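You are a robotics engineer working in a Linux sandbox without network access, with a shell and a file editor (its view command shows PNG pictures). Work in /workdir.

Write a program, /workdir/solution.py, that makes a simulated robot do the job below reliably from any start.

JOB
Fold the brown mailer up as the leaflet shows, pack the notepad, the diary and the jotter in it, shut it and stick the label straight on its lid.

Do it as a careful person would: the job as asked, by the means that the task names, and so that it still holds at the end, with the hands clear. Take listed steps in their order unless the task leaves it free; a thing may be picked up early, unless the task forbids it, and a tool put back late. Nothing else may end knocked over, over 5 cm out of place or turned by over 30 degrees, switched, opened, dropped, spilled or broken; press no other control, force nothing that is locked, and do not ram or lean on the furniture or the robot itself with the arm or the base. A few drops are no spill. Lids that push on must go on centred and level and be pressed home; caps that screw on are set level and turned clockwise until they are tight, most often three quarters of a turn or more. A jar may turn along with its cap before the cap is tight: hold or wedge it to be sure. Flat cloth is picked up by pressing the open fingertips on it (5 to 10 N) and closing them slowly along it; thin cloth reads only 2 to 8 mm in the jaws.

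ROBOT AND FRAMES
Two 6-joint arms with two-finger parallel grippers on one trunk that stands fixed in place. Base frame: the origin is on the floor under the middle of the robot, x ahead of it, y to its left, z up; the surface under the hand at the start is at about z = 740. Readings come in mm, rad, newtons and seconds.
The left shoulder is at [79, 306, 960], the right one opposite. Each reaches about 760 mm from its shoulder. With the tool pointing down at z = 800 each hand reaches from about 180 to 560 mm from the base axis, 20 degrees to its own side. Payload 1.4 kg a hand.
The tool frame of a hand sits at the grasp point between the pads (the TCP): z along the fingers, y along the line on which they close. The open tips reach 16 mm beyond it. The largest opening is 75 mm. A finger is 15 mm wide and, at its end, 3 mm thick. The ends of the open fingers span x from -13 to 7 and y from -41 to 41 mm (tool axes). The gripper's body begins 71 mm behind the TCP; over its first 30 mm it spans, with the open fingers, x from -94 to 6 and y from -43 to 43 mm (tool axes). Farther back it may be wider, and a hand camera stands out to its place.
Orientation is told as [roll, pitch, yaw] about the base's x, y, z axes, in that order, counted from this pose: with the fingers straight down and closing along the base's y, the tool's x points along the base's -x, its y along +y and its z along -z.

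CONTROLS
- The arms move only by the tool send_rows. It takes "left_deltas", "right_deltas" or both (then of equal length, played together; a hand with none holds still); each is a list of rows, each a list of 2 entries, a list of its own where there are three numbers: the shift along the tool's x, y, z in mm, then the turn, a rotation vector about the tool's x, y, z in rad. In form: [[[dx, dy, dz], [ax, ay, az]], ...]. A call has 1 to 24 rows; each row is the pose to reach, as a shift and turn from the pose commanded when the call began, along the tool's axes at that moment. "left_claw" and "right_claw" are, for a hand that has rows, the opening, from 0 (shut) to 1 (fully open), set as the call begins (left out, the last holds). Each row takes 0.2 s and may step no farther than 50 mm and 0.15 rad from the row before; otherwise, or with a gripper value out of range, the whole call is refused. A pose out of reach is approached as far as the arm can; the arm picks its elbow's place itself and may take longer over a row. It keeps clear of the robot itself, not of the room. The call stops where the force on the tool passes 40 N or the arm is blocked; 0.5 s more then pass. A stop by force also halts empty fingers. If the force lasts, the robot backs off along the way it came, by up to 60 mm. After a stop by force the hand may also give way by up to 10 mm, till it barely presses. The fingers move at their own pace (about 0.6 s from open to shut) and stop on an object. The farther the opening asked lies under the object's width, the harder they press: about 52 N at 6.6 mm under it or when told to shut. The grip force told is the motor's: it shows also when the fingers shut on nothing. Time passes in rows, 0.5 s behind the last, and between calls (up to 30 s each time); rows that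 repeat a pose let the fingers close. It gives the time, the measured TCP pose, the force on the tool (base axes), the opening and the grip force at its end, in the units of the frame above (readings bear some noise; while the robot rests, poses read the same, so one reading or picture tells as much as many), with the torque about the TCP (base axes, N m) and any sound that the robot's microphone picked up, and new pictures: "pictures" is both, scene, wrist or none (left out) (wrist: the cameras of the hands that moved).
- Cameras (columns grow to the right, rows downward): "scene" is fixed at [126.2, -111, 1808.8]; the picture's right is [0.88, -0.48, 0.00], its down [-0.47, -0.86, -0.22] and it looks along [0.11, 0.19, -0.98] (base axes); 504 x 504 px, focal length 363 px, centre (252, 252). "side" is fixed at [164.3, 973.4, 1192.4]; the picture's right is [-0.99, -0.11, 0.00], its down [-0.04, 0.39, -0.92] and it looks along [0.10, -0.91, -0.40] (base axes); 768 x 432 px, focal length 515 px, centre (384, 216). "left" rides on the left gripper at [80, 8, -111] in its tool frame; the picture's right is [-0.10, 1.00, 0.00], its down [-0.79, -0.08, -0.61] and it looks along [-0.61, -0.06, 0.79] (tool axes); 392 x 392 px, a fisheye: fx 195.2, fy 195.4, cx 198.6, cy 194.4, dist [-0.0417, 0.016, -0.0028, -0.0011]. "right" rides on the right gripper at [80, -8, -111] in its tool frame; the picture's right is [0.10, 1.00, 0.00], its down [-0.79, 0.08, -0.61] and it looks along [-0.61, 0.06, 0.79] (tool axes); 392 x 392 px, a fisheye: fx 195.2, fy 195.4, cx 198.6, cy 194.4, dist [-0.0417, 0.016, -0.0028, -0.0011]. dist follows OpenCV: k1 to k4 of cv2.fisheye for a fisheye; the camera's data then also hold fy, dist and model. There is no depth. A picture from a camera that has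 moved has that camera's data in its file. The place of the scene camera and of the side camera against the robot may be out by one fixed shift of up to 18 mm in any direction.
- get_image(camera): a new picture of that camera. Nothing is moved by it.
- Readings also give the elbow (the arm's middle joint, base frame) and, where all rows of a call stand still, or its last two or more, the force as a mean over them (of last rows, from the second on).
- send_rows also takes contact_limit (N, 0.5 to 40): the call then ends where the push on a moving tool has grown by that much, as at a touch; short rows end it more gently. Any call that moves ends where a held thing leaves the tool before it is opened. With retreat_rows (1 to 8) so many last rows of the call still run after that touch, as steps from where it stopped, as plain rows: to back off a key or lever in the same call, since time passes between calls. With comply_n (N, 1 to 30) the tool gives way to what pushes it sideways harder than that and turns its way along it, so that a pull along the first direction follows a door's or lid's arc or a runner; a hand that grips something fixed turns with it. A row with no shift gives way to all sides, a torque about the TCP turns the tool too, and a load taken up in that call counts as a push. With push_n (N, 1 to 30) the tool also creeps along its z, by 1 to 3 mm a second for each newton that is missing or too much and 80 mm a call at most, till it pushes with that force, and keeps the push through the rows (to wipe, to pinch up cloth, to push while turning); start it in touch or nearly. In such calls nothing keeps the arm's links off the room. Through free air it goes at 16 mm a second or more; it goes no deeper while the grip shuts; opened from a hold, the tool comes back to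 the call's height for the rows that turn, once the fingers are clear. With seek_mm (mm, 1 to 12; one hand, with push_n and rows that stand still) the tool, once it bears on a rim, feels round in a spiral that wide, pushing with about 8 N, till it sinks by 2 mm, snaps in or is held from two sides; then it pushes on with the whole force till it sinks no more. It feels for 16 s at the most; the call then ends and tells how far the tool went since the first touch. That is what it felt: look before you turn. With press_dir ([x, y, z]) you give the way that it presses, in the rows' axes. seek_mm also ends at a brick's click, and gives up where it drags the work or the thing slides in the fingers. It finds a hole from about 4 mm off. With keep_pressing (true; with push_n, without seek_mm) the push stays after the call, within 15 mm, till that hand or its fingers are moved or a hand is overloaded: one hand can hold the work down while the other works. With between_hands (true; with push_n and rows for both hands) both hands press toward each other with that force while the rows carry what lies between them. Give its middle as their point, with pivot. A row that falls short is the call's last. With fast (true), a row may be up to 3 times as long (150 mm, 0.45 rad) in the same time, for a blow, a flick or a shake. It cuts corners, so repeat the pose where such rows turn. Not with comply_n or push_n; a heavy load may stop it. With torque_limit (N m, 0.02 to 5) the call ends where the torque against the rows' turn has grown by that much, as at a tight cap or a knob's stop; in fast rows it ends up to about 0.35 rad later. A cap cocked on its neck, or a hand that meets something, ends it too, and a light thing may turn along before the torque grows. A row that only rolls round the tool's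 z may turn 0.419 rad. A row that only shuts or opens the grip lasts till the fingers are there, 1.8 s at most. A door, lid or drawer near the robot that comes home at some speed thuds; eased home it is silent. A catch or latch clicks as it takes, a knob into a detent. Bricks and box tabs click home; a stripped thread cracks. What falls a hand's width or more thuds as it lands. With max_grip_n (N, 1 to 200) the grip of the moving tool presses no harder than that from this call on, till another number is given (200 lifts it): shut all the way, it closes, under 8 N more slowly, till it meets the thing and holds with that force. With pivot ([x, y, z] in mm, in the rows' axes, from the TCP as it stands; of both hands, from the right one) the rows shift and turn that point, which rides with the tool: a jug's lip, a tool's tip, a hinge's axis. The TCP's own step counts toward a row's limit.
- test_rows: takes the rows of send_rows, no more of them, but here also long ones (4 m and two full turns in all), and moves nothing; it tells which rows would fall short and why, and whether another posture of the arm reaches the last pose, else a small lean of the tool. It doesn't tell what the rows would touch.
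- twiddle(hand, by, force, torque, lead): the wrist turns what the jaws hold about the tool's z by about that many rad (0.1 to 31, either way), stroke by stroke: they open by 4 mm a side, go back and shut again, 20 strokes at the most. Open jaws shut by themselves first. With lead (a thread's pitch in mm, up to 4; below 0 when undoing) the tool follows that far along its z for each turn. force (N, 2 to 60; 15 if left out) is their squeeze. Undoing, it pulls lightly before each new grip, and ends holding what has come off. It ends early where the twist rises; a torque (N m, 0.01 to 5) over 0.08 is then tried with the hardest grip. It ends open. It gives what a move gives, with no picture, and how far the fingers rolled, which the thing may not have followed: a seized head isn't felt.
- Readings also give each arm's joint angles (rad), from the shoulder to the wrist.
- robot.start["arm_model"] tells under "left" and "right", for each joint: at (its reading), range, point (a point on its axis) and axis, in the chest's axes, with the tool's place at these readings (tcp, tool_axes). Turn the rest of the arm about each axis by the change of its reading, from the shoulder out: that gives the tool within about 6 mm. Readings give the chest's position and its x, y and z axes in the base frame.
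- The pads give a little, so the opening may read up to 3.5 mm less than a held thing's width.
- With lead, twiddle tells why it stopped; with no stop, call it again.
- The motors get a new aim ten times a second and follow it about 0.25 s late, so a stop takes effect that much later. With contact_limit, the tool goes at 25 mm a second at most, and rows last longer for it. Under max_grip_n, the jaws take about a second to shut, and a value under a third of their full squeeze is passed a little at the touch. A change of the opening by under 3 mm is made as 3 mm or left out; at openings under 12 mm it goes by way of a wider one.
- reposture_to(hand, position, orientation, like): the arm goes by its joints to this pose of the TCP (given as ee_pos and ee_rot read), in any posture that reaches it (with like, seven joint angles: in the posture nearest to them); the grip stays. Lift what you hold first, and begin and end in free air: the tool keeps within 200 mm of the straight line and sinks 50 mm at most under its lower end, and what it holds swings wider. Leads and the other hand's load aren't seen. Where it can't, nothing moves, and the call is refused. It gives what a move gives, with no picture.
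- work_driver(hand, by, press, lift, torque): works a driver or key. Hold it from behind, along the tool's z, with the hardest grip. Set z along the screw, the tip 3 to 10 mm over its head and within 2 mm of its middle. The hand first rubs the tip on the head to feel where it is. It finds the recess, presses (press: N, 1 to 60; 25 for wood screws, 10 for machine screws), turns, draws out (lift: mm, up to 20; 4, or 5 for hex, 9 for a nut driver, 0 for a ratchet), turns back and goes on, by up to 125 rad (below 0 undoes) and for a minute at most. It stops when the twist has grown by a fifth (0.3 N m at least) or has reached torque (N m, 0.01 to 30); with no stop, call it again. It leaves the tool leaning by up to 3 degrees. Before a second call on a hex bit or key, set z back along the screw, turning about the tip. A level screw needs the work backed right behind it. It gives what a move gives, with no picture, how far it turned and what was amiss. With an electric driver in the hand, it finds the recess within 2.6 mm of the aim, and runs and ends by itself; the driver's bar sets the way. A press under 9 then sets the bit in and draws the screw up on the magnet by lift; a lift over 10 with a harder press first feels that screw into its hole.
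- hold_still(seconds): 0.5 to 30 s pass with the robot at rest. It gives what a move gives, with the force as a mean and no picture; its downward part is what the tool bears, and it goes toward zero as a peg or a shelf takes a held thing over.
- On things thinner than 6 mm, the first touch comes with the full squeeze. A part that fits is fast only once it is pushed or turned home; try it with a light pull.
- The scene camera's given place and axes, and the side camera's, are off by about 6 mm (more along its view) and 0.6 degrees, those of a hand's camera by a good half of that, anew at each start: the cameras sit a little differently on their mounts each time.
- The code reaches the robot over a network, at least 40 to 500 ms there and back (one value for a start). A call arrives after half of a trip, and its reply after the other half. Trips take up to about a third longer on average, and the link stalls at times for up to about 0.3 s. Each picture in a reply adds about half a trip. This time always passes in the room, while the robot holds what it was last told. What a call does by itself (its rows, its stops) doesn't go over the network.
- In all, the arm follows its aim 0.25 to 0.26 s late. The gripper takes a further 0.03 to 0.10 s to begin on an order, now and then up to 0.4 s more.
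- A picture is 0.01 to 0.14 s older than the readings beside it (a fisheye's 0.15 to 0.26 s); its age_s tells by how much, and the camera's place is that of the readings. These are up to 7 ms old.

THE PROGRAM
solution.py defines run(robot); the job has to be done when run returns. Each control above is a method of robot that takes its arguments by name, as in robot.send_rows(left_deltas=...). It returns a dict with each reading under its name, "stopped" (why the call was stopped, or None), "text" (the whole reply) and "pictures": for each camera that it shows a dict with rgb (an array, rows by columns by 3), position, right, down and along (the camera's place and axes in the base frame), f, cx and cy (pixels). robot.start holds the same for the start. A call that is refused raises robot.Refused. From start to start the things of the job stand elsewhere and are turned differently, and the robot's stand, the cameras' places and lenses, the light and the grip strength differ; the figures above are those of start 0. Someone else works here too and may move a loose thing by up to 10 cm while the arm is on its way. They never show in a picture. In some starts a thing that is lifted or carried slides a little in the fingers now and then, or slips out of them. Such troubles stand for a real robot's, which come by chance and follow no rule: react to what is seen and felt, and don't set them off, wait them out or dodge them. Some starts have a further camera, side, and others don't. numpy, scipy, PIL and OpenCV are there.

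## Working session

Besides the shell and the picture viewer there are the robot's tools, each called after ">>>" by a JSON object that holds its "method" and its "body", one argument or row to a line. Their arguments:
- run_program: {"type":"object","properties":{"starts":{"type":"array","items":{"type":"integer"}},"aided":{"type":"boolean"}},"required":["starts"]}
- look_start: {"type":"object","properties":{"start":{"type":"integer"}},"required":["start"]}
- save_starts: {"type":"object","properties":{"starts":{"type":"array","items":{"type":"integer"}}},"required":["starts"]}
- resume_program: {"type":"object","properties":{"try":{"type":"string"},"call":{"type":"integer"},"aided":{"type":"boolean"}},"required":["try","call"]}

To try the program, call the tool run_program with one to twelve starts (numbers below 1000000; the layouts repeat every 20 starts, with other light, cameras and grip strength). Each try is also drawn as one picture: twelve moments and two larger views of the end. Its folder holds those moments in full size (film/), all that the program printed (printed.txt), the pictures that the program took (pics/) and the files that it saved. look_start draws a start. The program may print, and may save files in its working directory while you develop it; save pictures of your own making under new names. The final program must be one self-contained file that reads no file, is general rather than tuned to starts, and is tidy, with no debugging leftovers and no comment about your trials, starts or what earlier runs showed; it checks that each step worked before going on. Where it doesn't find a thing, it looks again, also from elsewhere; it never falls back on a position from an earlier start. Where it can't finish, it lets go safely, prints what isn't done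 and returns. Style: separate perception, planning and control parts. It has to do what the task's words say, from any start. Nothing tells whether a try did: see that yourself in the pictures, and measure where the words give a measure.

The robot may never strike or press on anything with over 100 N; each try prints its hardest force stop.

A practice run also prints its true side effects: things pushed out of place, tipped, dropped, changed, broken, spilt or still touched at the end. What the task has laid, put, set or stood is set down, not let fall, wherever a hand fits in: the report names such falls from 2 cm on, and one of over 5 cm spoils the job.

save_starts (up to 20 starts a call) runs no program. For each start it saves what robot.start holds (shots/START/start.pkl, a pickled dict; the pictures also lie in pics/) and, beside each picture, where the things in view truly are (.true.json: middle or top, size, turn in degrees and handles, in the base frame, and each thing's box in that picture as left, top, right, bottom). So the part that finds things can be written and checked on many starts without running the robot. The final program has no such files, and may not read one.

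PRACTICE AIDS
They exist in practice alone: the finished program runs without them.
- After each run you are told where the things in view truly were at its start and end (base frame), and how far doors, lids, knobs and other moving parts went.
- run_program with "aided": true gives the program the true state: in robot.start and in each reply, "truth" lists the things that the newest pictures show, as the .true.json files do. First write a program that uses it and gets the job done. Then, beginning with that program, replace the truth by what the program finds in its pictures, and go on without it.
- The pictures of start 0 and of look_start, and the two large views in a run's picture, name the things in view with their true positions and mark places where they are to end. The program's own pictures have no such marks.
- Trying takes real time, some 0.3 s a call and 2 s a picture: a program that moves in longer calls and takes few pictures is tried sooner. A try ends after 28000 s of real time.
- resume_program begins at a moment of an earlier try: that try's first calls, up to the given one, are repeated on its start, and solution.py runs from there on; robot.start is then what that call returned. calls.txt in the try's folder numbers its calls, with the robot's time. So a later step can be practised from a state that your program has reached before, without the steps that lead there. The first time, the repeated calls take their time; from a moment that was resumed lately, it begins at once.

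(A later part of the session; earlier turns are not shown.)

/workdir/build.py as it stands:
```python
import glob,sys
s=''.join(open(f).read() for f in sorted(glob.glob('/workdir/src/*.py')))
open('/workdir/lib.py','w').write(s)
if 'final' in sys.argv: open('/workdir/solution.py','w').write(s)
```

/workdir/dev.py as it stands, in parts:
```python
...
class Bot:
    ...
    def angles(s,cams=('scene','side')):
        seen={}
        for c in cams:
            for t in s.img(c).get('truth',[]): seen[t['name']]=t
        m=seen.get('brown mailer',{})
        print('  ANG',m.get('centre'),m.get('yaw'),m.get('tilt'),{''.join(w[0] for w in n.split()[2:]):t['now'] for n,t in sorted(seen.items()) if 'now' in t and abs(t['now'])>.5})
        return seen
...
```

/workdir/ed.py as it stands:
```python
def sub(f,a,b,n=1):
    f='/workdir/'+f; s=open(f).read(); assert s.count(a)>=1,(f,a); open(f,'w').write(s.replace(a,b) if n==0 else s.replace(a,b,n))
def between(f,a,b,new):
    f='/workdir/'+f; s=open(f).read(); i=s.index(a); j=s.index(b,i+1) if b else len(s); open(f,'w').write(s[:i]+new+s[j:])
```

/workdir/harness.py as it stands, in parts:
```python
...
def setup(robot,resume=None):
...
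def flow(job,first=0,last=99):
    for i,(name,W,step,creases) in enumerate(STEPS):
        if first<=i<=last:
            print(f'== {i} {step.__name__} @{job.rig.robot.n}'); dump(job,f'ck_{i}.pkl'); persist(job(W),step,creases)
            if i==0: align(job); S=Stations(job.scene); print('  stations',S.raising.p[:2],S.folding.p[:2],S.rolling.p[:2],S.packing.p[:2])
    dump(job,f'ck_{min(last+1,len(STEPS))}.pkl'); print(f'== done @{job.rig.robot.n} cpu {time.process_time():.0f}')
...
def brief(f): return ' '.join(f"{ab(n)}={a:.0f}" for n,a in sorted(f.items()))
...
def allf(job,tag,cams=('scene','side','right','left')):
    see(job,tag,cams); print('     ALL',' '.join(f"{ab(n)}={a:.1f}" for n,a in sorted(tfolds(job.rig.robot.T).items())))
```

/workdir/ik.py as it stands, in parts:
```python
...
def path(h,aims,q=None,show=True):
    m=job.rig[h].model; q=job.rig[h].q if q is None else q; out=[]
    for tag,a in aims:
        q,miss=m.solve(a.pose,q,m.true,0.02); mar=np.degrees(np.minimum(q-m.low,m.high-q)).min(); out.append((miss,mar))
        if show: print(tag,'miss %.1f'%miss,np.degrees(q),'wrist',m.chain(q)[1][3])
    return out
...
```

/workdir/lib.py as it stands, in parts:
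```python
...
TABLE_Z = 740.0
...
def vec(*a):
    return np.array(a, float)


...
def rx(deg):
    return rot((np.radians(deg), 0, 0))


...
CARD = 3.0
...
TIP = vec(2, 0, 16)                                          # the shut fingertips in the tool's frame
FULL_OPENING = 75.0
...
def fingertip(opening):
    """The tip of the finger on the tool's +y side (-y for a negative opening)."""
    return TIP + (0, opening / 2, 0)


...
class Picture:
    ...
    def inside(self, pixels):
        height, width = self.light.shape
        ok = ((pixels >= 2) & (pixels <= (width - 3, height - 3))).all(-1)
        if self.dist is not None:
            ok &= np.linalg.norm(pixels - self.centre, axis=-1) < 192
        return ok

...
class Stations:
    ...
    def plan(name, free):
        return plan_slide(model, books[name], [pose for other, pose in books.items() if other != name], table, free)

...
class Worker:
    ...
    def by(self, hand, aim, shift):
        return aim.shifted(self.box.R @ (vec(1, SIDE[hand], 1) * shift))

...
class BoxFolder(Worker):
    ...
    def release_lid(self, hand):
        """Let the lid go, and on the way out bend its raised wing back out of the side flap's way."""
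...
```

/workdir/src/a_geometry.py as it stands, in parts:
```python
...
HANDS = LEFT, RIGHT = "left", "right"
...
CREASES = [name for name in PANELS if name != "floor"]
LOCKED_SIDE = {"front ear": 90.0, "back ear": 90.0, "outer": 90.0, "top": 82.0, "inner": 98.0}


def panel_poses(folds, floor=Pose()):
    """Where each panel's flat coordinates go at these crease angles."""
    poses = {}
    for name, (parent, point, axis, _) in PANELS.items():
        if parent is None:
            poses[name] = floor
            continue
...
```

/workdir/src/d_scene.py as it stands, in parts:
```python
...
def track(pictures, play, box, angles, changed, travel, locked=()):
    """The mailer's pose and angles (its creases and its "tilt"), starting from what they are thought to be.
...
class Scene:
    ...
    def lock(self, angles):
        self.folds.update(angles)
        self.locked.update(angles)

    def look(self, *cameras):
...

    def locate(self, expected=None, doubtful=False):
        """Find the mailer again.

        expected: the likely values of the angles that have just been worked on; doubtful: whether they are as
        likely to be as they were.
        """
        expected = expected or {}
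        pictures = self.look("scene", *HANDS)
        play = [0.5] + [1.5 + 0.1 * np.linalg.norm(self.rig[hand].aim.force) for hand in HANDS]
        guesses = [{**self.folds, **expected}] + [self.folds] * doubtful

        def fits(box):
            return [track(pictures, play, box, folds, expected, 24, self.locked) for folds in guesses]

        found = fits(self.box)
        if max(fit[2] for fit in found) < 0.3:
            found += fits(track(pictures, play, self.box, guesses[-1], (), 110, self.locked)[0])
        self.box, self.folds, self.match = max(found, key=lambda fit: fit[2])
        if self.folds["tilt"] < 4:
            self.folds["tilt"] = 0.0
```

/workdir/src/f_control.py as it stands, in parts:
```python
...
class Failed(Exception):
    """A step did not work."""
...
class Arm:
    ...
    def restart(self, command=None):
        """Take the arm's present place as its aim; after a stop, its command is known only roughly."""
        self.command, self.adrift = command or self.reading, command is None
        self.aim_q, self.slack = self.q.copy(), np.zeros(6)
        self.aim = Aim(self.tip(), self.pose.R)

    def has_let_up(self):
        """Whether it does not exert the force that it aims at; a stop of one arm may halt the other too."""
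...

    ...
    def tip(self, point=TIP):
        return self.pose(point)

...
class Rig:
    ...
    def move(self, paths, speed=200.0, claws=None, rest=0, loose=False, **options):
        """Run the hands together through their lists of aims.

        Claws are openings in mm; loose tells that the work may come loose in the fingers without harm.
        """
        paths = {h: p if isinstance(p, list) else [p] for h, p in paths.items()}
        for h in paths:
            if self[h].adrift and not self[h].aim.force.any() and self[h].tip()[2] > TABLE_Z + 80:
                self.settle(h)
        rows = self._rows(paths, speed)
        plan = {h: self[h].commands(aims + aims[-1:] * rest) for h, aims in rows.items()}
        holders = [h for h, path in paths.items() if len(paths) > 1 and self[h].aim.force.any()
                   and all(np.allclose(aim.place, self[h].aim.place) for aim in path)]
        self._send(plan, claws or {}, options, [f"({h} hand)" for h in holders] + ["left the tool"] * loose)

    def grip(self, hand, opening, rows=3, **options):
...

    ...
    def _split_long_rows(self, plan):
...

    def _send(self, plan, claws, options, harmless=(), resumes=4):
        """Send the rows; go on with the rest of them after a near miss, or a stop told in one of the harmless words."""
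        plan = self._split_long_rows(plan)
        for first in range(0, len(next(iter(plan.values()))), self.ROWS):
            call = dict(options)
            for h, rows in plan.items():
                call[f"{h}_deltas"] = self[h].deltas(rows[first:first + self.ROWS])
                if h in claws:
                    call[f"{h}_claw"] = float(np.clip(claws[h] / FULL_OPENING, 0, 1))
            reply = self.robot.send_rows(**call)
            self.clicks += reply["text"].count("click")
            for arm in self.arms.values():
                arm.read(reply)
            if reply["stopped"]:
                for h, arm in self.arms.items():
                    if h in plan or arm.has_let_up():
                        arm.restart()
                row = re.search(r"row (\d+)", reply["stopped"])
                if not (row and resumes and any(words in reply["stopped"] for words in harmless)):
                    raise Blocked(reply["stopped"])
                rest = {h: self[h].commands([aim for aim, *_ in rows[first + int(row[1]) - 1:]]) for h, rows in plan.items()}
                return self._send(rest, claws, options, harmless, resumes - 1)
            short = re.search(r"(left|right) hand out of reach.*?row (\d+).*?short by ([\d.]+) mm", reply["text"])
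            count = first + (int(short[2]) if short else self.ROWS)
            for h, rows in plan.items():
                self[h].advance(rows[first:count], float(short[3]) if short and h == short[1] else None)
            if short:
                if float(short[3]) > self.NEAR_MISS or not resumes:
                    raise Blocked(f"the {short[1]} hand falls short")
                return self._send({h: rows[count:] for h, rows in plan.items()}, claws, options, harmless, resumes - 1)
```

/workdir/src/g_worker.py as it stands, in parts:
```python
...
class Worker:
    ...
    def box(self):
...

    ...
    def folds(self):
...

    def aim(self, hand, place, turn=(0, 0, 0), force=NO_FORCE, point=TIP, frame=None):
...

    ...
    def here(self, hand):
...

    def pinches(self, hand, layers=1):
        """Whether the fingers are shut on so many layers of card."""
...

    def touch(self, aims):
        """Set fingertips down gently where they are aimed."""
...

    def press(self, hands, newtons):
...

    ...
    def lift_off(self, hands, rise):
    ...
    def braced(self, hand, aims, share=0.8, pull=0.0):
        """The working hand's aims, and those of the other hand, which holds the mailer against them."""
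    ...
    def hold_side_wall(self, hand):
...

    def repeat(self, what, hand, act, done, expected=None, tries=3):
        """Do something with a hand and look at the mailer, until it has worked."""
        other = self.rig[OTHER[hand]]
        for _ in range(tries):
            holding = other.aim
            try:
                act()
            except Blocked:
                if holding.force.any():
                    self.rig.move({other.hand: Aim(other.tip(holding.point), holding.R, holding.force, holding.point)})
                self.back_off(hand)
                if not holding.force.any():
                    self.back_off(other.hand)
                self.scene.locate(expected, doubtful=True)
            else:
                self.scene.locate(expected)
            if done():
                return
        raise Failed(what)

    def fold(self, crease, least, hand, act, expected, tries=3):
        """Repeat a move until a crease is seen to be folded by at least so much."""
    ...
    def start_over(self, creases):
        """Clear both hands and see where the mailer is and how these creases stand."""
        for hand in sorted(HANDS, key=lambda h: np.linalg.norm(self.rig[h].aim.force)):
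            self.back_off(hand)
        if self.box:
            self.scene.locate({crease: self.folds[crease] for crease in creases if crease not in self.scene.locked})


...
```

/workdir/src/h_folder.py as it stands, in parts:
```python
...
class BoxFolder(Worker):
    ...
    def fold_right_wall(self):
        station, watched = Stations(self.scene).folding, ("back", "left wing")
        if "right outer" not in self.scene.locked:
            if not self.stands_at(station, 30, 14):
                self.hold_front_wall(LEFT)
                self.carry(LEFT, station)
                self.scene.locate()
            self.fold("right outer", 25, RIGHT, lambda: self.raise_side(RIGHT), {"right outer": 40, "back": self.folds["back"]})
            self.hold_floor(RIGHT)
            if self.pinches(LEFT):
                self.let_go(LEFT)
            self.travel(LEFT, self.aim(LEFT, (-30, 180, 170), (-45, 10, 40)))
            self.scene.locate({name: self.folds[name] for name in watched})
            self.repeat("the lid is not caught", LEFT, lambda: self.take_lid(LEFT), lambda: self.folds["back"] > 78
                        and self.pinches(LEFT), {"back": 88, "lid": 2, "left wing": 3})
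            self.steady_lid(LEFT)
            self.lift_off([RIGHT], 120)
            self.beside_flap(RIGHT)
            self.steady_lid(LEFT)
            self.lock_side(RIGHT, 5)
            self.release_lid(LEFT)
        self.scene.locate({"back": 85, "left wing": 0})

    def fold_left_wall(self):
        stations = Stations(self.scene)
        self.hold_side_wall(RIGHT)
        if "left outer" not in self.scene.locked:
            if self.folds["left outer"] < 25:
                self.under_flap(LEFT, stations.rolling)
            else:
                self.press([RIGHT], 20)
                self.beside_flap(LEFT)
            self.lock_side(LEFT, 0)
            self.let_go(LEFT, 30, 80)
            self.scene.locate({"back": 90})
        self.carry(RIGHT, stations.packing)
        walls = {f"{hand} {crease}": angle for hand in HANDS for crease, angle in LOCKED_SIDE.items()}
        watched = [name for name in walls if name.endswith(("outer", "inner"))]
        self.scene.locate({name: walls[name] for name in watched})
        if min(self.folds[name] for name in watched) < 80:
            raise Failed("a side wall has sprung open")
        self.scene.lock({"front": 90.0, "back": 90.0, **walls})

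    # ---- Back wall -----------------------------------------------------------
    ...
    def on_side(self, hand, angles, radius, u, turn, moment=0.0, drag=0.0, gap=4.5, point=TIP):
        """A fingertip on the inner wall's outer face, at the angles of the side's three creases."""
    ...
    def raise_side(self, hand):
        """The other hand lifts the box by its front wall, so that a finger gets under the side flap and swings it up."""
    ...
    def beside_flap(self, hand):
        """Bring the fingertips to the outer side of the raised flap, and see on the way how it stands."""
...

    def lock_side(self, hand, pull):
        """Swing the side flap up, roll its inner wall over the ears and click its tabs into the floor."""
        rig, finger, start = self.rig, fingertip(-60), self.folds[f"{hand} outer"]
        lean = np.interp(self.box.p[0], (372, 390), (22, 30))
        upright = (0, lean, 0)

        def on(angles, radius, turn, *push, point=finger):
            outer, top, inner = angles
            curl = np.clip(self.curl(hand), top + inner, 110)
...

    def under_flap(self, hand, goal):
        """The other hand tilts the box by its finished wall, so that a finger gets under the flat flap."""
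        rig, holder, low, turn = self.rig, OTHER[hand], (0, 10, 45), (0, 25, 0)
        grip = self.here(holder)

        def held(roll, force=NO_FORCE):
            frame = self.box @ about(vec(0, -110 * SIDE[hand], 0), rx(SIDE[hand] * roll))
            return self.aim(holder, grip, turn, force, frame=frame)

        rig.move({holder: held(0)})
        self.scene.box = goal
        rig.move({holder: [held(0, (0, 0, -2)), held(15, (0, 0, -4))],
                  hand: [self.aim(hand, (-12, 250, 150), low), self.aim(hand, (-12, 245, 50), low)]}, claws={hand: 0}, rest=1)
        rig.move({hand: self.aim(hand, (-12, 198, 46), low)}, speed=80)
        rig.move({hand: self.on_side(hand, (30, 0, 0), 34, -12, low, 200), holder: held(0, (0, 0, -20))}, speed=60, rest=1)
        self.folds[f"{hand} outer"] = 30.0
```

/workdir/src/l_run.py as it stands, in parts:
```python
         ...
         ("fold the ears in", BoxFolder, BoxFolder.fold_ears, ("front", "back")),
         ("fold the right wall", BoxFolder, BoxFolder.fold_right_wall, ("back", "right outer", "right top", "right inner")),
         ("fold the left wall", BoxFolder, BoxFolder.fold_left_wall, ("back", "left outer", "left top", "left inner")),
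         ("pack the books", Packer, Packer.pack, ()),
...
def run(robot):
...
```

```bash
cd /workdir && cat > /tmp/e.py <<'E'
import sys; sys.path.insert(0,'/workdir')
from ed import *
sub('src/a_geometry.py','''LOCKED_SIDE = {"front ear": 90.0, "back ear": 90.0, "outer": 90.0, "top": 82.0, "inner": 98.0}
''','''LOCKED_SIDE = {"front ear": 90.0, "back ear": 90.0, "outer": 90.0, "top": 82.0, "inner": 98.0}
STANDING_SIDE = {crease: LOCKED_SIDE[crease] for crease in ("outer", "top", "inner")}
SPRUNG_SIDE = {"outer": 34.0, "top": 40.0, "inner": 64.0}


def on_the(hand, angles):
    """These angles of a side's creases, named for the left or the right one."""
    return {f"{hand} {crease}": angle for crease, angle in angles.items()}
''')
between('src/d_scene.py','    def locate(self, expected=None, doubtful=False):','        found = fits(self.box)','''    def locate(self, *guesses):
        """Find the mailer again; each guess holds likely values of the angles that have just been worked on."""
        pictures = self.look("scene", *HANDS)
        play = [0.5] + [1.5 + 0.1 * np.linalg.norm(self.rig[hand].aim.force) for hand in HANDS]
        changed = list(dict.fromkeys(name for guess in guesses for name in guess))
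        guesses = [{**self.folds, **guess} for guess in guesses or [{}]]

        def fits(box):
            return [track(pictures, play, box, folds, changed, 24, self.locked) for folds in guesses]

''')
sub('src/g_worker.py','def repeat(self, what, hand, act, done, expected=None, tries=3):','def repeat(self, what, hand, act, done, expected=(), tries=3):')
sub('src/g_worker.py','''                self.scene.locate(expected, doubtful=True)
            else:
                self.scene.locate(expected)''','''                self.scene.locate(dict(expected), {})
            else:
                self.scene.locate(dict(expected))''')
sub('src/g_worker.py','''            self.scene.locate({crease: self.folds[crease] for crease in creases if crease not in self.scene.locked})
''','''            loose = {crease: self.folds[crease] for crease in creases if crease not in self.scene.locked}
            self.scene.locate(*[on_the(hand, side) for hand in HANDS if f"{hand} outer" in loose
                                for side in (SPRUNG_SIDE, STANDING_SIDE)], loose)
''')
sub('src/l_run.py','''("back", "right outer", "right top", "right inner")''','''("back", "lid", *on_the(RIGHT, SPRUNG_SIDE))''')
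sub('src/l_run.py','''("back", "left outer", "left top", "left inner")''','''("back", "lid", *on_the(LEFT, SPRUNG_SIDE))''')

sub('src/h_folder.py','''            self.fold("right outer", 25, RIGHT, lambda: self.raise_side(RIGHT), {"right outer": 40, "back": self.folds["back"]})
''','''            if not self.flap_is_up(RIGHT):
                self.repeat("the right flap does not stay up", RIGHT, lambda: self.raise_side(RIGHT),
                            lambda: self.flap_is_up(RIGHT), {"right outer": 40, "back": self.folds["back"]})
''')
sub('src/h_folder.py','''            if self.folds["left outer"] < 25:
                self.under_flap(LEFT, stations.rolling)
            else:
                self.press([RIGHT], 20)
                self.beside_flap(LEFT)
''','''            if self.flap_is_up(LEFT):
                self.press([RIGHT], 20)
                self.beside_flap(LEFT)
            else:
                self.under_flap(LEFT, stations.rolling)
''')
sub('src/h_folder.py','''        walls = {f"{hand} {crease}": angle for hand in HANDS for crease, angle in LOCKED_SIDE.items()}
        watched = [name for name in walls if name.endswith(("outer", "inner"))]
        self.scene.locate({name: walls[name] for name in watched})
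        if min(self.folds[name] for name in watched) < 80:
            raise Failed("a side wall has sprung open")
        self.scene.lock({"front": 90.0, "back": 90.0, **walls})
''','''        watched = {f"{hand} {crease}": LOCKED_SIDE[crease] for hand in HANDS for crease in ("outer", "inner")}
        self.scene.locate(watched)
        if min(self.folds[name] for name in watched) < 80:
            raise Failed("a side wall has sprung open")
        self.scene.lock({"front": 90.0, "back": 90.0, **watched})
''')
between('src/h_folder.py','    def lock_side(self, hand, pull):','    def under_flap(','''    def flap_is_up(self, hand):
        """Whether a fingertip can get at the flap's outer face."""
        return self.folds[f"{hand} outer"] + self.curl(hand) / 3 > 25

    def side_stands(self, hand):
        return self.folds[f"{hand} outer"] > 80 and self.curl(hand) > 160

    def lock_side(self, hand, pull):
        """Roll the side flap over the ears, click its tabs into the floor and keep hold of it.

        A click may go unheard, so a wall also counts as locked if it stands by itself after a firm push.
        """
        upright = (0, np.interp(self.box.p[0], (372, 390), (22, 30)), 0)
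        for _ in range(3):
            clicks = self.rig.clicks + 2
            if not self.side_stands(hand):
                self.roll_side(hand, upright, pull)
                if self.pull_down(hand, upright, clicks):
                    break
                self.leave_side(hand, upright)
            if self.side_stands(hand):
                self.press_top(hand, upright, clicks)
            if self.side_stands(hand):
                self.hold_side_wall(hand)
                self.press([hand], 10)
                break
            self.beside_flap(hand)
        else:
            raise Failed(f"the {hand} wall does not click into the floor")
        self.scene.lock(on_the(hand, LOCKED_SIDE))

    def roll_side(self, hand, upright, pull):
        """Swing the flap up and roll its inner wall over the ears with one finger, the other waiting outside."""
        rig, finger, start, lean = self.rig, fingertip(-60), self.folds[f"{hand} outer"], upright[1]

        def on(angles, radius, turn, *push, point=finger):
            outer, top, inner = angles
            curl = np.clip(self.curl(hand), top + inner, 110)
            top = min(curl - inner, 90)
            return self.on_side(hand, (max(outer, start), top, curl - top), radius, -12, turn, *push, point=point)

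        rig.move(self.braced(hand, [on((0, 0, 0), 42, (0, 10, 42), 60, point=TIP),
                                    on((62, 0, 0), 30, (0, 20, 42), 180, point=TIP)], 0.6, pull), speed=80)
        rig.move(self.braced(hand, [on((88, 3, 3), 22, (0, 28, 35), 300, 0, 4.5)], 0.6, pull), claws={hand: 60}, rest=1)
        rig.move(self.braced(hand, [
            on((90, 25, 12), 22, (0, lean, 25), 220, 0.3, 4), on((90, 50, 14), 22, (0, lean, 15), 240, 0.3, 3),
            on((90, 75, 16), 20, (0, lean, 5), 250, 0.4, 2), on((90, 90, 20), 18, upright, 260, 0.4, 1.5),
            self.aim(hand, (-8, 75, 32), upright, (0, 2, -3), finger), self.aim(hand, (-8, 76, 25), upright, (0, 2, -2), finger)],
            0.6, pull), speed=50, rest=1)

    def pull_down(self, hand, upright, clicks):
        """Squeeze the rolled wall flat and pull it down in an ever lighter grip; tells whether both tabs clicked."""
        rig = self.rig
        rig.move({hand: self.aim(hand, (-8, 105, 22), upright)}, claws={hand: 0}, rest=5, max_grip_n=200)
        if not self.pinches(hand, 3):
            return False
        if rig.clicks < clicks:
            rig.move({hand: self.aim(hand, self.here(hand), upright, (0, 0, -25))})
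        for squeeze in (14, 10, 8, 6):
            if rig.clicks < clicks:
                rig.grip(hand, 0, 4, max_grip_n=squeeze)
        rig.move({hand: self.aim(hand, self.here(hand), upright, (0, 0, -10))}, rest=1)
        return rig.clicks >= clicks

    def leave_side(self, hand, upright):
        """Let the rolled wall go without drawing its tabs up, and see whether it stands."""
        self.press([hand], 2)
        self.rig.grip(hand, self.rig[hand].width + 22)
        self.rig.move({hand: self.aim(hand, (-22, 103, 78), upright)}, speed=100)
        self.see_side(hand, upright)

    def see_side(self, hand, upright):
        self.rig.move({hand: self.aim(hand, (-35, 130, 130), upright)}, rest=1)
        self.scene.locate(on_the(hand, STANDING_SIDE), on_the(hand, SPRUNG_SIDE))

    def press_top(self, hand, upright, clicks):
        """Push the standing wall's tabs into their slots from above."""
        rig, turn = self.rig, (-60, 15, 0)
        rig.move({hand: [self.aim(hand, (-22, 110, 115), upright), self.aim(hand, (-8, 104, 80), turn)]}, claws={hand: 0}, rest=1)
        self.touch({hand: self.aim(hand, (-8, 103, 61), turn)})
        for newtons in (12, 17, 22):
            if rig.clicks < clicks:
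                self.press([hand], newtons)
                rig.grip(hand, 0, 2)
        self.lift_off([hand], 35)
        self.see_side(hand, upright)

''')

sub('src/f_control.py','''        holders = [h for h, path in paths.items() if len(paths) > 1 and self[h].aim.force.any()
                   and all(np.allclose(aim.place, self[h].aim.place) for aim in path)]
        self._send(plan, claws or {}, options, [f"({h} hand)" for h in holders] + ["left the tool"] * loose)
''','''        self._send(plan, claws or {}, options, loose)
''')
between('src/f_control.py','    def _send(self, plan, claws, options, harmless=(), resumes=4):','        plan = self._split_long_rows(plan)','''    def _holds(self, plan):
        """The aims of the hands that only hold the work down while these rows are run."""
        def stays(h):
            return len(plan) > 1 and all(np.allclose(aim.place, self[h].aim.place) for aim, *_ in plan[h])

        return {h: arm.aim for h, arm in self.arms.items() if arm.aim.force.any() and (h not in plan or stays(h))}

    def _send(self, plan, claws, options, loose=False, resumes=4):
        """Send the rows; go on with the rest of them after a near miss or a harmless stop."""
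        holds = self._holds(plan)
        harmless = [f"({h} hand)" for h in holds] + ["left the tool"] * loose
''')
sub('src/f_control.py','''                for h, arm in self.arms.items():
                    if h in plan or arm.has_let_up():
                        arm.restart()
                row =''','''                halted = [h for h, arm in self.arms.items() if h in plan or arm.has_let_up()]
                for h in halted:
                    self[h].restart()
                for h in holds.keys() & halted:
                    self.move({h: holds[h]})
                row =''')
sub('src/f_control.py','return self._send(rest, claws, options, harmless, resumes - 1)','return self._send(rest, claws, options, loose, resumes - 1)')
sub('src/f_control.py','claws, options, harmless, resumes - 1)','claws, options, loose, resumes - 1)')
E
python3 /tmp/e.py && python3 build.py && sed -n '/def _holds/,$p' src/f_control.py; grep -B3 -A8 "252\]" runs/148_start67/log.txt | cut -c1-250
```

```text
    def _holds(self, plan):
        """The aims of the hands that only hold the work down while these rows are run."""
        def stays(h):
            return len(plan) > 1 and all(np.allclose(aim.place, self[h].aim.place) for aim, *_ in plan[h])

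        return {h: arm.aim for h, arm in self.arms.items() if arm.aim.force.any() and (h not in plan or stays(h))}

    def _send(self, plan, claws, options, loose=False, resumes=4):
        """Send the rows; go on with the rest of them after a near miss or a harmless stop."""
        holds = self._holds(plan)
        harmless = [f"({h} hand)" for h in holds] + ["left the tool"] * loose
        plan = self._split_long_rows(plan)
        for first in range(0, len(next(iter(plan.values()))), self.ROWS):
            call = dict(options)
            for h, rows in plan.items():
                call[f"{h}_deltas"] = self[h].deltas(rows[first:first + self.ROWS])
                if h in claws:
                    call[f"{h}_claw"] = float(np.clip(claws[h] / FULL_OPENING, 0, 1))
            reply = self.robot.send_rows(**call)
            self.clicks += reply["text"].count("click")
            for arm in self.arms.values():
                arm.read(reply)
            if reply["stopped"]:
                halted = [h for h, arm in self.arms.items() if h in plan or arm.has_let_up()]
                for h in halted:
                    self[h].restart()
                for h in holds.keys() & halted:
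                    self.move({h: holds[h]})
                row = re.search(r"row (\d+)", reply["stopped"])
                if not (row and resumes and any(words in reply["stopped"] for words in harmless)):
                    raise Blocked(reply["stopped"])
                rest = {h: self[h].commands([aim for aim, *_ in rows[first + int(row[1]) - 1:]]) for h, rows in plan.items()}
                return self._send(rest, claws, options, loose, resumes - 1)
            short = re.search(r"(left|right) hand out of reach.*?row (\d+).*?short by ([\d.]+) mm", reply["text"])
            count = first + (int(short[2]) if short else self.ROWS)
            for h, rows in plan.items():
                self[h].advance(rows[first:count], float(short[3]) if short and h == short[1] else None)
            if short:
                if float(short[3]) > self.NEAR_MISS or not resumes:
                    raise Blocked(f"the {short[1]} hand falls short")
                return self._send({h: rows[count:] for h, rows in plan.items()}, claws, options, loose, resumes - 1)
  [232] loc fold_right_wall (390,72,7) Ro=38   
  [240] loc fold_right_wall (385,74,10) back=86 Lw=2   
  [246] loc beside_flap (383,74,8)    
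   [252] pull_down/lock_side: stopped in row 4 (left hand): the force on the tool passed its limit at 40 N (the readings are from after the stop); the commanded pose is now the measured one
   BLOCKED stopped in row 4 (left hand): the force on the tool passed its limit a pull_down/lock_side
Trying again: stopped in row 4 (left hand): the force on the tool passed its limit at 40 N (the readings are from after the stop); the commanded pose is now the measured one.
  [266] loc start_over (292,63,2) tilt57 front=85 Rbe=83 Ri=57 Ro=64 Rt=42 ERR(74,10,5) THINKS Rbe=90 Ri=90 Ro=77 Rt=82 tilt=0 m0.19
  [278] loc hold_front_wall (287,67,-3) tilt6 back=6 front=92 Lfe=172 Rbe=90 Ro=51  THINKS back=-1 Lfe=88 Ro=77 tilt=0 
  [285] loc hold_front_wall (290,71,-5) tilt13 back=13 front=75 Lfe=101  THINKS back=-2 front=89 Lfe=88 Ri=90 tilt=0 
  [290] loc hold_front_wall (279,88,-3) tilt5 roll3 front=86 Rt=46 ERR(2,4,-1) THINKS Lfe=88 Ri=90 Ro=77 Rt=82 tilt=0 
  [298] loc fold_right_wall (389,62,6) tilt6  ERR(4,-0,0) THINKS Lfe=88 Ri=90 Ro=76 Rt=82 tilt=0 
  [306] loc fold_right_wall (395,61,8) back=22 Ri=65 Ro=41 Rt=53  THINKS Lfe=88 Ri=90 Ro=75 Rt=82 
```

```bash
cd /workdir && cat > /tmp/e.py <<'E'
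import sys; sys.path.insert(0,'/workdir')
from ed import *
sub('src/f_control.py','''        for h in paths:
            if self[h].adrift and not self[h].aim.force.any() and self[h].tip()[2] > TABLE_Z + 80:
''','''        for h, path in paths.items():
            idle = not (self[h].aim.force.any() or path[0].force.any())
            if self[h].adrift and idle and self[h].tip()[2] > TABLE_Z + 80:
''')
E
python3 /tmp/e.py && python3 build.py && cat > solution.py <<'E'
import sys; sys.path.insert(0,'/workdir'); from harness import *
@guard
def run(robot):
    job=setup(robot,('148_start77',268))
    w=job(BoxFolder); rig=job.rig; hand=R
    upright = (0, np.interp(w.box.p[0], (372, 390), (22, 30)), 0)
    w.lift_off([hand],20); w.see_side(hand,upright); print(brief({k:v for k,v in w.folds.items() if 'right' in k}))
    w.beside_flap(hand)
    WATCH['lock_side']=()
    w.lock_side(hand,5); allf(job,'end')
    w.release_lid(L); job.scene.locate({"back": 85, "left wing": 0})
    WATCH.clear()
    flow(job,7,7)
E
```

```text
(no output)
```

>>> {"method": "resume_program", "body": {
  "try": "148_start77",
  "call": 268,
  "aided": true
}}

```text
start 77: the program ran to its end; ended at 508 s after 68 calls; force stops 0; side effects: order box lid is still touched; order box left dust is still touched; picture: runs/153_start77/film.png
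truly, at the start (base frame, mm): brown mailer middle [413.0, 83.0, 741.0], turned -108.0 degrees; notepad middle [314.0, 399.0, 748.0], turned 102.0 degrees; brown mailer inside top [416.0, 82.0, 743.0], turned -108.0 degrees; diary middle [488.0, 427.0, 748.0], turned 89.0 degrees; jotter middle [627.0, 350.0, 748.0], turned -63.0 degrees; label middle [421.0, -219.0, 815.0], turned -97.0 degrees; brown mailer left front ear middle [370.0, 235.0, 741.0], turned to -0.0 degrees (shut 90.0, open 0.0); brown mailer right front ear middle [290.0, -15.0, 741.0], turned to -0.0 degrees (shut 90.0, open 0.0); brown mailer front wall middle [329.0, 110.0, 741.0], turned to 0.0 degrees (shut 90.0, open 0.0); brown mailer right wall top middle [361.0, -78.0, 741.0], turned to 0.0 degrees (shut 90.0, open 0.0); brown mailer right outer wall middle [370.0, -47.0, 741.0], turned to 0.0 degrees (shut 90.0, open 0.0); brown mailer right inner wall middle [351.0, -108.0, 741.0], turned to 0.0 degrees (shut 90.0, open 0.0); brown mailer left outer wall middle [455.0, 214.0, 741.0], turned to 0.0 degrees (shut 90.0, open 0.0); brown mailer left wall top middle [465.0, 245.0, 741.0], turned to 0.0 degrees (shut 90.0, open 0.0); brown mailer left inner wall middle [474.0, 275.0, 741.0], turned to 0.0 degrees (shut 90.0, open 0.0); brown mailer right back ear middle [455.0, -68.0, 741.0], turned to 0.0 degrees (shut 90.0, open 0.0)
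truly, at the end (base frame, mm): brown mailer middle [385.0, 158.0, 741.0], turned -88.0 degrees; notepad middle [314.0, 431.0, 748.0], turned 103.0 degrees; brown mailer inside top [389.0, 158.0, 743.0], turned -88.0 degrees; diary middle [488.0, 427.0, 748.0], turned 89.0 degrees; jotter middle [470.0, 564.0, 748.0], turned -70.0 degrees; label middle [421.0, -219.0, 815.0], turned -97.0 degrees; brown mailer left lid wing middle [441.0, 278.0, 858.0], turned to 4.4 degrees (shut 90.0, open 0.0); brown mailer right inner wall middle [391.0, -5.0, 799.0], turned to 20.1 degrees (shut 90.0, open 0.0); brown mailer left back ear middle [414.0, 264.0, 770.0], turned to 89.2 degrees (shut 90.0, open 0.0); brown mailer lid middle [446.0, 160.0, 857.0], turned to -0.5 degrees (shut 90.0, open 0.0); brown mailer right wall top middle [391.0, -5.0, 768.0], turned to 49.6 degrees (shut 90.0, open 0.0); brown mailer tuck flap middle [449.0, 160.0, 940.0], turned to 0.0 degrees (shut 90.0, open 0.0); brown mailer back wall middle [444.0, 160.0, 771.0], turned to 88.9 degrees (shut 90.0, open 0.0); brown mailer left front ear middle [340.0, 262.0, 775.0], turned to 88.8 degrees (shut 90.0, open 0.0); brown mailer right lid wing middle [451.0, 42.0, 858.0], turned to -1.3 degrees (shut 90.0, open 0.0); brown mailer left outer wall middle [380.0, 295.0, 742.0], turned to 0.2 degrees (shut 90.0, open 0.0)
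truly, parts that move: brown mailer left front ear turns from 90 (shut) to 0 (open) degrees: -0 at the start, -0 to 88.9 on the way, 88.8 at the end; brown mailer right front ear turns from 90 (shut) to 0 (open) degrees: -0 at the start, -0 to 94.4 on the way, 62.3 at the end; brown mailer front wall turns from 90 (shut) to 0 (open) degrees: 0 at the start, 0 to 90.6 on the way, 71.8 at the end; brown mailer right wall top turns from 90 (shut) to 0 (open) degrees: 0 at the start, 0 to 92.8 on the way, 49.6 at the end; brown mailer right outer wall turns from 90 (shut) to 0 (open) degrees: 0 at the start, -0.1 to 62.4 on the way, 22.9 at the end; brown mailer right inner wall turns from 90 (shut) to 0 (open) degrees: 0 at the start, -11.2 to 76.6 on the way, 20.1 at the end; brown mailer left outer wall turns from 90 (shut) to 0 (open) degrees: 0 at the start, 0 to 0.2 on the way, 0.2 at the end; brown mailer left wall top turns from 90 (shut) to 0 (open) degrees: 0 at the start, 0 to 0 on the way, 0 at the end
```

```bash
cd /workdir && ./lg 153 | cut -c1-200
```

```text
#### 153_start77
resumed at 268 off 0.4
 [273] loc see_side (383,155,2) Ri=66 Ro=40 Rt=39 THINKS Lw=16 Ri=57 Rt=49
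Rbe=90 Rfe=90 Ri=57 Ro=39 Rt=49 Rw=0
 [277] loc beside_flap (383,155,2) THINKS Lw=16 Ri=56 Rt=49
 [279] roll_side l [58 78 102] e[-11 4 -8] F[4 3 19] w2 | r [-15 -113 59] e[-3 -12 -8] F[4 -2 5] w0
 [280] roll_side l [59 79 102] e[-10 5 -8] F[1 0 20] w2 | r [-26 -71 87] e[-14 10 28] F[-7 -9 30] w59
 [281] roll_side l [58 79 102] e[-11 5 -8] F[3 -1 19] w2 | r [-24 -111 6] e[-16 -35 -19] F[-1 -2 2] w60
 [282] pull_down l [58 80 102] e[-11 5 -8] F[2 0 20] w2 | r [-24 -149 32] e[-16 -44 10] F[-6 -9 13] w8
 [283] pull_down l [58 79 102] e[-11 5 -7] F[1 0 19] w2 | r [-30 -163 13] e[-6 -13 -19] F[3 -0 12] w8
 [284] pull_down l [57 79 102] e[-12 5 -8] F[2 0 19] w2 | r [-37 -169 2] e[-13 -20 -30] F[2 -0 9] w4
 [285] pull_down l [57 79 102] e[-12 5 -8] F[3 0 19] w2 | r [-37 -169 2] e[-13 -20 -30] F[3 -0 9] w4
 [286] pull_down l [57 79 102] e[-12 5 -8] F[2 0 20] w2 | r [-37 -169 2] e[-13 -20 -30] F[4 0 9] w4
 [287] pull_down l [57 79 102] e[-12 5 -8] F[3 -1 20] w2 | r [-37 -169 2] e[-13 -20 -30] F[3 -0 9] w4
 [288] pull_down l [57 79 102] e[-12 5 -8] F[2 2 19] w2 | r [-34 -170 3] e[3 -0 0] F[0 1 13] w4
 [289] press l [57 79 102] e[-12 5 -8] F[3 0 20] w2 | r [-33 -169 4] e[2 0 2] F[-4 -5 3] w4
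 [290] leave_side l [57 79 102] e[-12 5 -8] F[2 1 20] w2 | r [-33 -178 4] e[1 -8 2] F[-4 -4 6] w26
 [291] leave_side l [57 79 102] e[-12 5 -8] F[3 1 20] w2 | r [-25 -111 73] e[-3 -8 -5] F[0 -1 0] w26
 [292] see_side l [57 79 102] e[-12 5 -8] F[2 0 20] w2 | r [-35 -132 128] e[-0 -2 -2] F[2 3 1] w26
 [295] loc see_side (381,155,2) Rfe=63 Ri=20 Rt=46 THINKS Lw=16 Rfe=90 Ri=72 Rt=-0 m0.30
 [296] beside_flap l [58 79 102] e[-12 4 -8] F[3 0 18] w2 | r [-15 -230 94] e[0 -2 -1] F[-0 -0 3] w0
 [299] loc beside_flap (381,155,2) Ro=23 THINKS Lw=15 Ri=71 Rt=-0
 [300] beside_flap l [60 79 102] e[-12 4 -8] F[2 -0 20] w2 | r [-11 -220 102] e[1 -2 -2] F[0 -1 -3] w0
 [301] roll_side l [61 78 102] e[-12 4 -7] F[0 2 19] w2 | r [-18 -114 73] e[-6 -0 -10] F[3 1 -2] w0
 [302] roll_side l [60 78 102] e[-12 4 -8] F[2 3 21] w2 | r [-28 -67 98] e[-16 18 23] F[-6 -4 20] w59
 [303] roll_side l [59 79 101] e[-13 4 -8] F[4 1 18] w2 | r [-24 -111 5] e[-16 -35 -20] F[-3 -3 2] w60
 [304] pull_down l [59 79 102] e[-13 5 -8] F[4 0 19] w2 | r [-23 -162 13] e[-15 -57 -9] F[-2 -9 3] w2
 [305] press l [59 79 102] e[-13 5 -8] F[4 2 21] w2 | r [-25 -167 9] e[-2 -4 -4] F[5 3 -0] w2
 [306] leave_side l [59 79 102] e[-13 5 -8] F[3 1 20] w2 | r [-24 -168 8] e[-2 -6 -4] F[1 -1 1] w24
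 [307] leave_side l [59 79 102] e[-13 5 -8] F[3 1 20] w2 | r [-24 -112 75] e[-2 -9 -3] F[-4 -6 -1] w24
 [308] see_side l [59 79 102] e[-13 5 -8] F[3 0 19] w2 | r [-33 -129 132] e[2 1 2] F[3 4 2] w24
 [311] loc see_side (379,156,2) THINKS Lw=15 Rfe=90 Ri=61 Rt=14
 [312] beside_flap l [59 79 102] e[-13 5 -8] F[3 1 18] w2 | r [-14 -231 93] e[1 -3 -2] F[-1 -0 2] w0
 [315] loc beside_flap (379,156,2) THINKS Lw=15 Ri=58 Rt=15
 [316] beside_flap l [60 78 102] e[-13 5 -8] F[3 1 19] w2 | r [-13 -221 104] e[-1 -3 -2] F[3 -0 -4] w0
 [317] roll_side l [60 77 102] e[-13 4 -7] F[2 3 18] w2 | r [-18 -113 73] e[-6 -1 -9] F[5 1 -1] w0
 [318] roll_side l [61 78 102] e[-12 4 -7] F[1 1 19] w2 | r [-29 -70 96] e[-17 14 22] F[-6 -6 23] w59
 [319] roll_side l [59 78 101] e[-14 4 -8] F[5 1 20] w2 | r [-27 -113 5] e[-19 -37 -20] F[-4 -4 3] w60
 [320] pull_down l [58 79 101] e[-14 5 -8] F[5 1 20] w2 | r [-27 -163 12] e[-19 -58 -10] F[-3 -9 5] w2
 [321] press l [58 79 101] e[-15 5 -8] F[4 2 21] w2 | r [-29 -167 11] e[-2 -4 -1] F[5 4 0] w2
 [322] leave_side l [58 79 101] e[-15 5 -8] F[3 2 20] w2 | r [-29 -168 11] e[-2 -5 -1] F[-1 -1 0] w24
 [323] leave_side l [58 79 101] e[-15 5 -8] F[4 3 21] w2 | r [-28 -116 73] e[-6 -13 -5] F[-0 -2 -1] w24
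 [324] see_side l [58 79 101] e[-15 5 -8] F[4 3 20] w2 | r [-35 -130 130] e[0 -0 -0] F[3 4 0] w24
 [327] loc see_side (378,156,2) Ri=20 THINKS Lw=15 Rfe=90 Ri=61 Rt=14
 [328] beside_flap l [58 80 101] e[-15 5 -8] F[4 2 19] w2 | r [-16 -229 93] e[-1 -1 -2] F[-0 0 2] w0
 [331] loc beside_flap (378,156,2) THINKS Lw=14 Ri=60 Rt=15
 [332] beside_flap l [59 78 101] e[-15 5 -8] F[5 1 20] w2 | r [-14 -218 106] e[-2 -0 -3] F[0 -0 -3] w0
EXC Failed the right wall does not click into the floor [('lock_side', 2033)]
 [332] at exc l [59 78 101] e[-15 5 -8] F[5 1 20] w2 | r [-14 -218 106] e[-2 -0 -3] F[0 -0 -3] w0
 [336] exc (378,156,2)
END
```

```bash
cd /workdir && cat > /tmp/e.py <<'E'
import sys; sys.path.insert(0,'/workdir')
from ed import *
sub('src/h_folder.py','''                self.roll_side(hand, upright, pull)
''','''                (self.roll_side if self.curl(hand) < 50 else self.fork_side)(hand, upright, pull)
''')
sub('src/h_folder.py','''            curl = np.clip(self.curl(hand), top + inner, 110)
''','''            curl = max(self.curl(hand), top + inner)
''')
sub('src/h_folder.py','''    def pull_down(self, hand, upright, clicks):''','''    def fork_side(self, hand, upright, pull):
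        """Take a flap that is curled already in the open fork: one finger raises it, the other rolls it down inside."""
        rig, start, narrow = self.rig, max(self.folds[f"{hand} outer"], 20), 42

        def on(angle, push, opening=FULL_OPENING, turn=(0, 15, 42), radius=44, down=0.0):
            _, radial, tangent = rx(angle).T
            return self.aim(hand, vec(-12, 108.2, CARD / 2) + radius * radial - 3 * tangent, turn,
                            push * tangent - (0, 0, down), fingertip(opening))

        under = on(start - 12, 0)
        rig.move({hand: [self.by(hand, under, (0, 45, 50)), under]}, claws={hand: FULL_OPENING}, speed=100)
        rig.move(self.braced(hand, [on(angle, 5) for angle in np.linspace(start, 90, 4)], 0.6, pull), speed=80, rest=1)
        rig.move(self.braced(hand, [on(90, 5, narrow)], 0.6, pull), claws={hand: narrow}, rest=2)
        rig.move(self.braced(hand, [on(90, 4, narrow, upright, 40, 3), on(90, 2, narrow, upright, 24, 3)], 0.6, pull),
                 speed=50, rest=1)

    def pull_down(self, hand, upright, clicks):''')
E
python3 /tmp/e.py && python3 build.py && sed -i "s/WATCH\['lock_side'\]=()/WATCH['lock_side']=(); WATCH['fork_side']=('scene','left')/" solution.py
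```

```text
(no output)
```

>>> {"method": "resume_program", "body": {
  "try": "148_start77",
  "call": 268,
  "aided": true
}}

```text
start 77: the program ran to its end; ended at 537 s after 107 calls; force stops 0; side effects: order box lid is still touched; order box left dust is still touched; picture: runs/154_start77/film.png
truly, at the start (base frame, mm): brown mailer middle [413.0, 83.0, 741.0], turned -108.0 degrees; notepad middle [314.0, 399.0, 748.0], turned 102.0 degrees; brown mailer inside top [416.0, 82.0, 743.0], turned -108.0 degrees; diary middle [488.0, 427.0, 748.0], turned 89.0 degrees; jotter middle [627.0, 350.0, 748.0], turned -63.0 degrees; label middle [421.0, -219.0, 815.0], turned -97.0 degrees; brown mailer left front ear middle [370.0, 235.0, 741.0], turned to -0.0 degrees (shut 90.0, open 0.0); brown mailer right front ear middle [290.0, -15.0, 741.0], turned to -0.0 degrees (shut 90.0, open 0.0); brown mailer front wall middle [329.0, 110.0, 741.0], turned to 0.0 degrees (shut 90.0, open 0.0); brown mailer right wall top middle [361.0, -78.0, 741.0], turned to 0.0 degrees (shut 90.0, open 0.0); brown mailer right outer wall middle [370.0, -47.0, 741.0], turned to 0.0 degrees (shut 90.0, open 0.0); brown mailer right inner wall middle [351.0, -108.0, 741.0], turned to 0.0 degrees (shut 90.0, open 0.0); brown mailer left outer wall middle [455.0, 214.0, 741.0], turned to 0.0 degrees (shut 90.0, open 0.0); brown mailer left wall top middle [465.0, 245.0, 741.0], turned to 0.0 degrees (shut 90.0, open 0.0); brown mailer left inner wall middle [474.0, 275.0, 741.0], turned to 0.0 degrees (shut 90.0, open 0.0); brown mailer right back ear middle [455.0, -68.0, 741.0], turned to 0.0 degrees (shut 90.0, open 0.0)
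truly, at the end (base frame, mm): brown mailer middle [386.0, 155.0, 741.0], turned -88.0 degrees; notepad middle [314.0, 431.0, 748.0], turned 103.0 degrees; brown mailer inside top [390.0, 155.0, 743.0], turned -88.0 degrees; diary middle [488.0, 427.0, 748.0], turned 89.0 degrees; jotter middle [470.0, 564.0, 748.0], turned -70.0 degrees; label middle [421.0, -219.0, 815.0], turned -97.0 degrees; brown mailer left lid wing middle [442.0, 275.0, 858.0], turned to 3.8 degrees (shut 90.0, open 0.0); brown mailer left back ear middle [415.0, 261.0, 770.0], turned to 89.3 degrees (shut 90.0, open 0.0); brown mailer lid middle [447.0, 157.0, 857.0], turned to -0.4 degrees (shut 90.0, open 0.0); brown mailer right wall top middle [391.0, 11.0, 791.0], turned to 39.2 degrees (shut 90.0, open 0.0); brown mailer tuck flap middle [449.0, 157.0, 940.0], turned to 0.0 degrees (shut 90.0, open 0.0); brown mailer back wall middle [445.0, 157.0, 771.0], turned to 89.1 degrees (shut 90.0, open 0.0); brown mailer left front ear middle [349.0, 259.0, 769.0], turned to 88.8 degrees (shut 90.0, open 0.0); brown mailer right inner wall middle [390.0, 38.0, 803.0], turned to 70.7 degrees (shut 90.0, open 0.0); brown mailer right lid wing middle [452.0, 39.0, 858.0], turned to -1.3 degrees (shut 90.0, open 0.0); brown mailer left outer wall middle [381.0, 292.0, 742.0], turned to 0.2 degrees (shut 90.0, open 0.0)
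truly, parts that move: brown mailer left front ear turns from 90 (shut) to 0 (open) degrees: -0 at the start, -0 to 88.9 on the way, 88.8 at the end; brown mailer right front ear turns from 90 (shut) to 0 (open) degrees: -0 at the start, -0 to 90.9 on the way, 89.2 at the end; brown mailer front wall turns from 90 (shut) to 0 (open) degrees: 0 at the start, 0 to 90.7 on the way, 90.3 at the end; brown mailer right wall top turns from 90 (shut) to 0 (open) degrees: 0 at the start, 0 to 71.5 on the way, 39.2 at the end; brown mailer right outer wall turns from 90 (shut) to 0 (open) degrees: 0 at the start, 0 to 90.4 on the way, 52 at the end; brown mailer right inner wall turns from 90 (shut) to 0 (open) degrees: 0 at the start, 0 to 118.3 on the way, 70.7 at the end; brown mailer left outer wall turns from 90 (shut) to 0 (open) degrees: 0 at the start, 0 to 0.2 on the way, 0.2 at the end; brown mailer left wall top turns from 90 (shut) to 0 (open) degrees: 0 at the start, 0 to 0 on the way, 0 at the end
```

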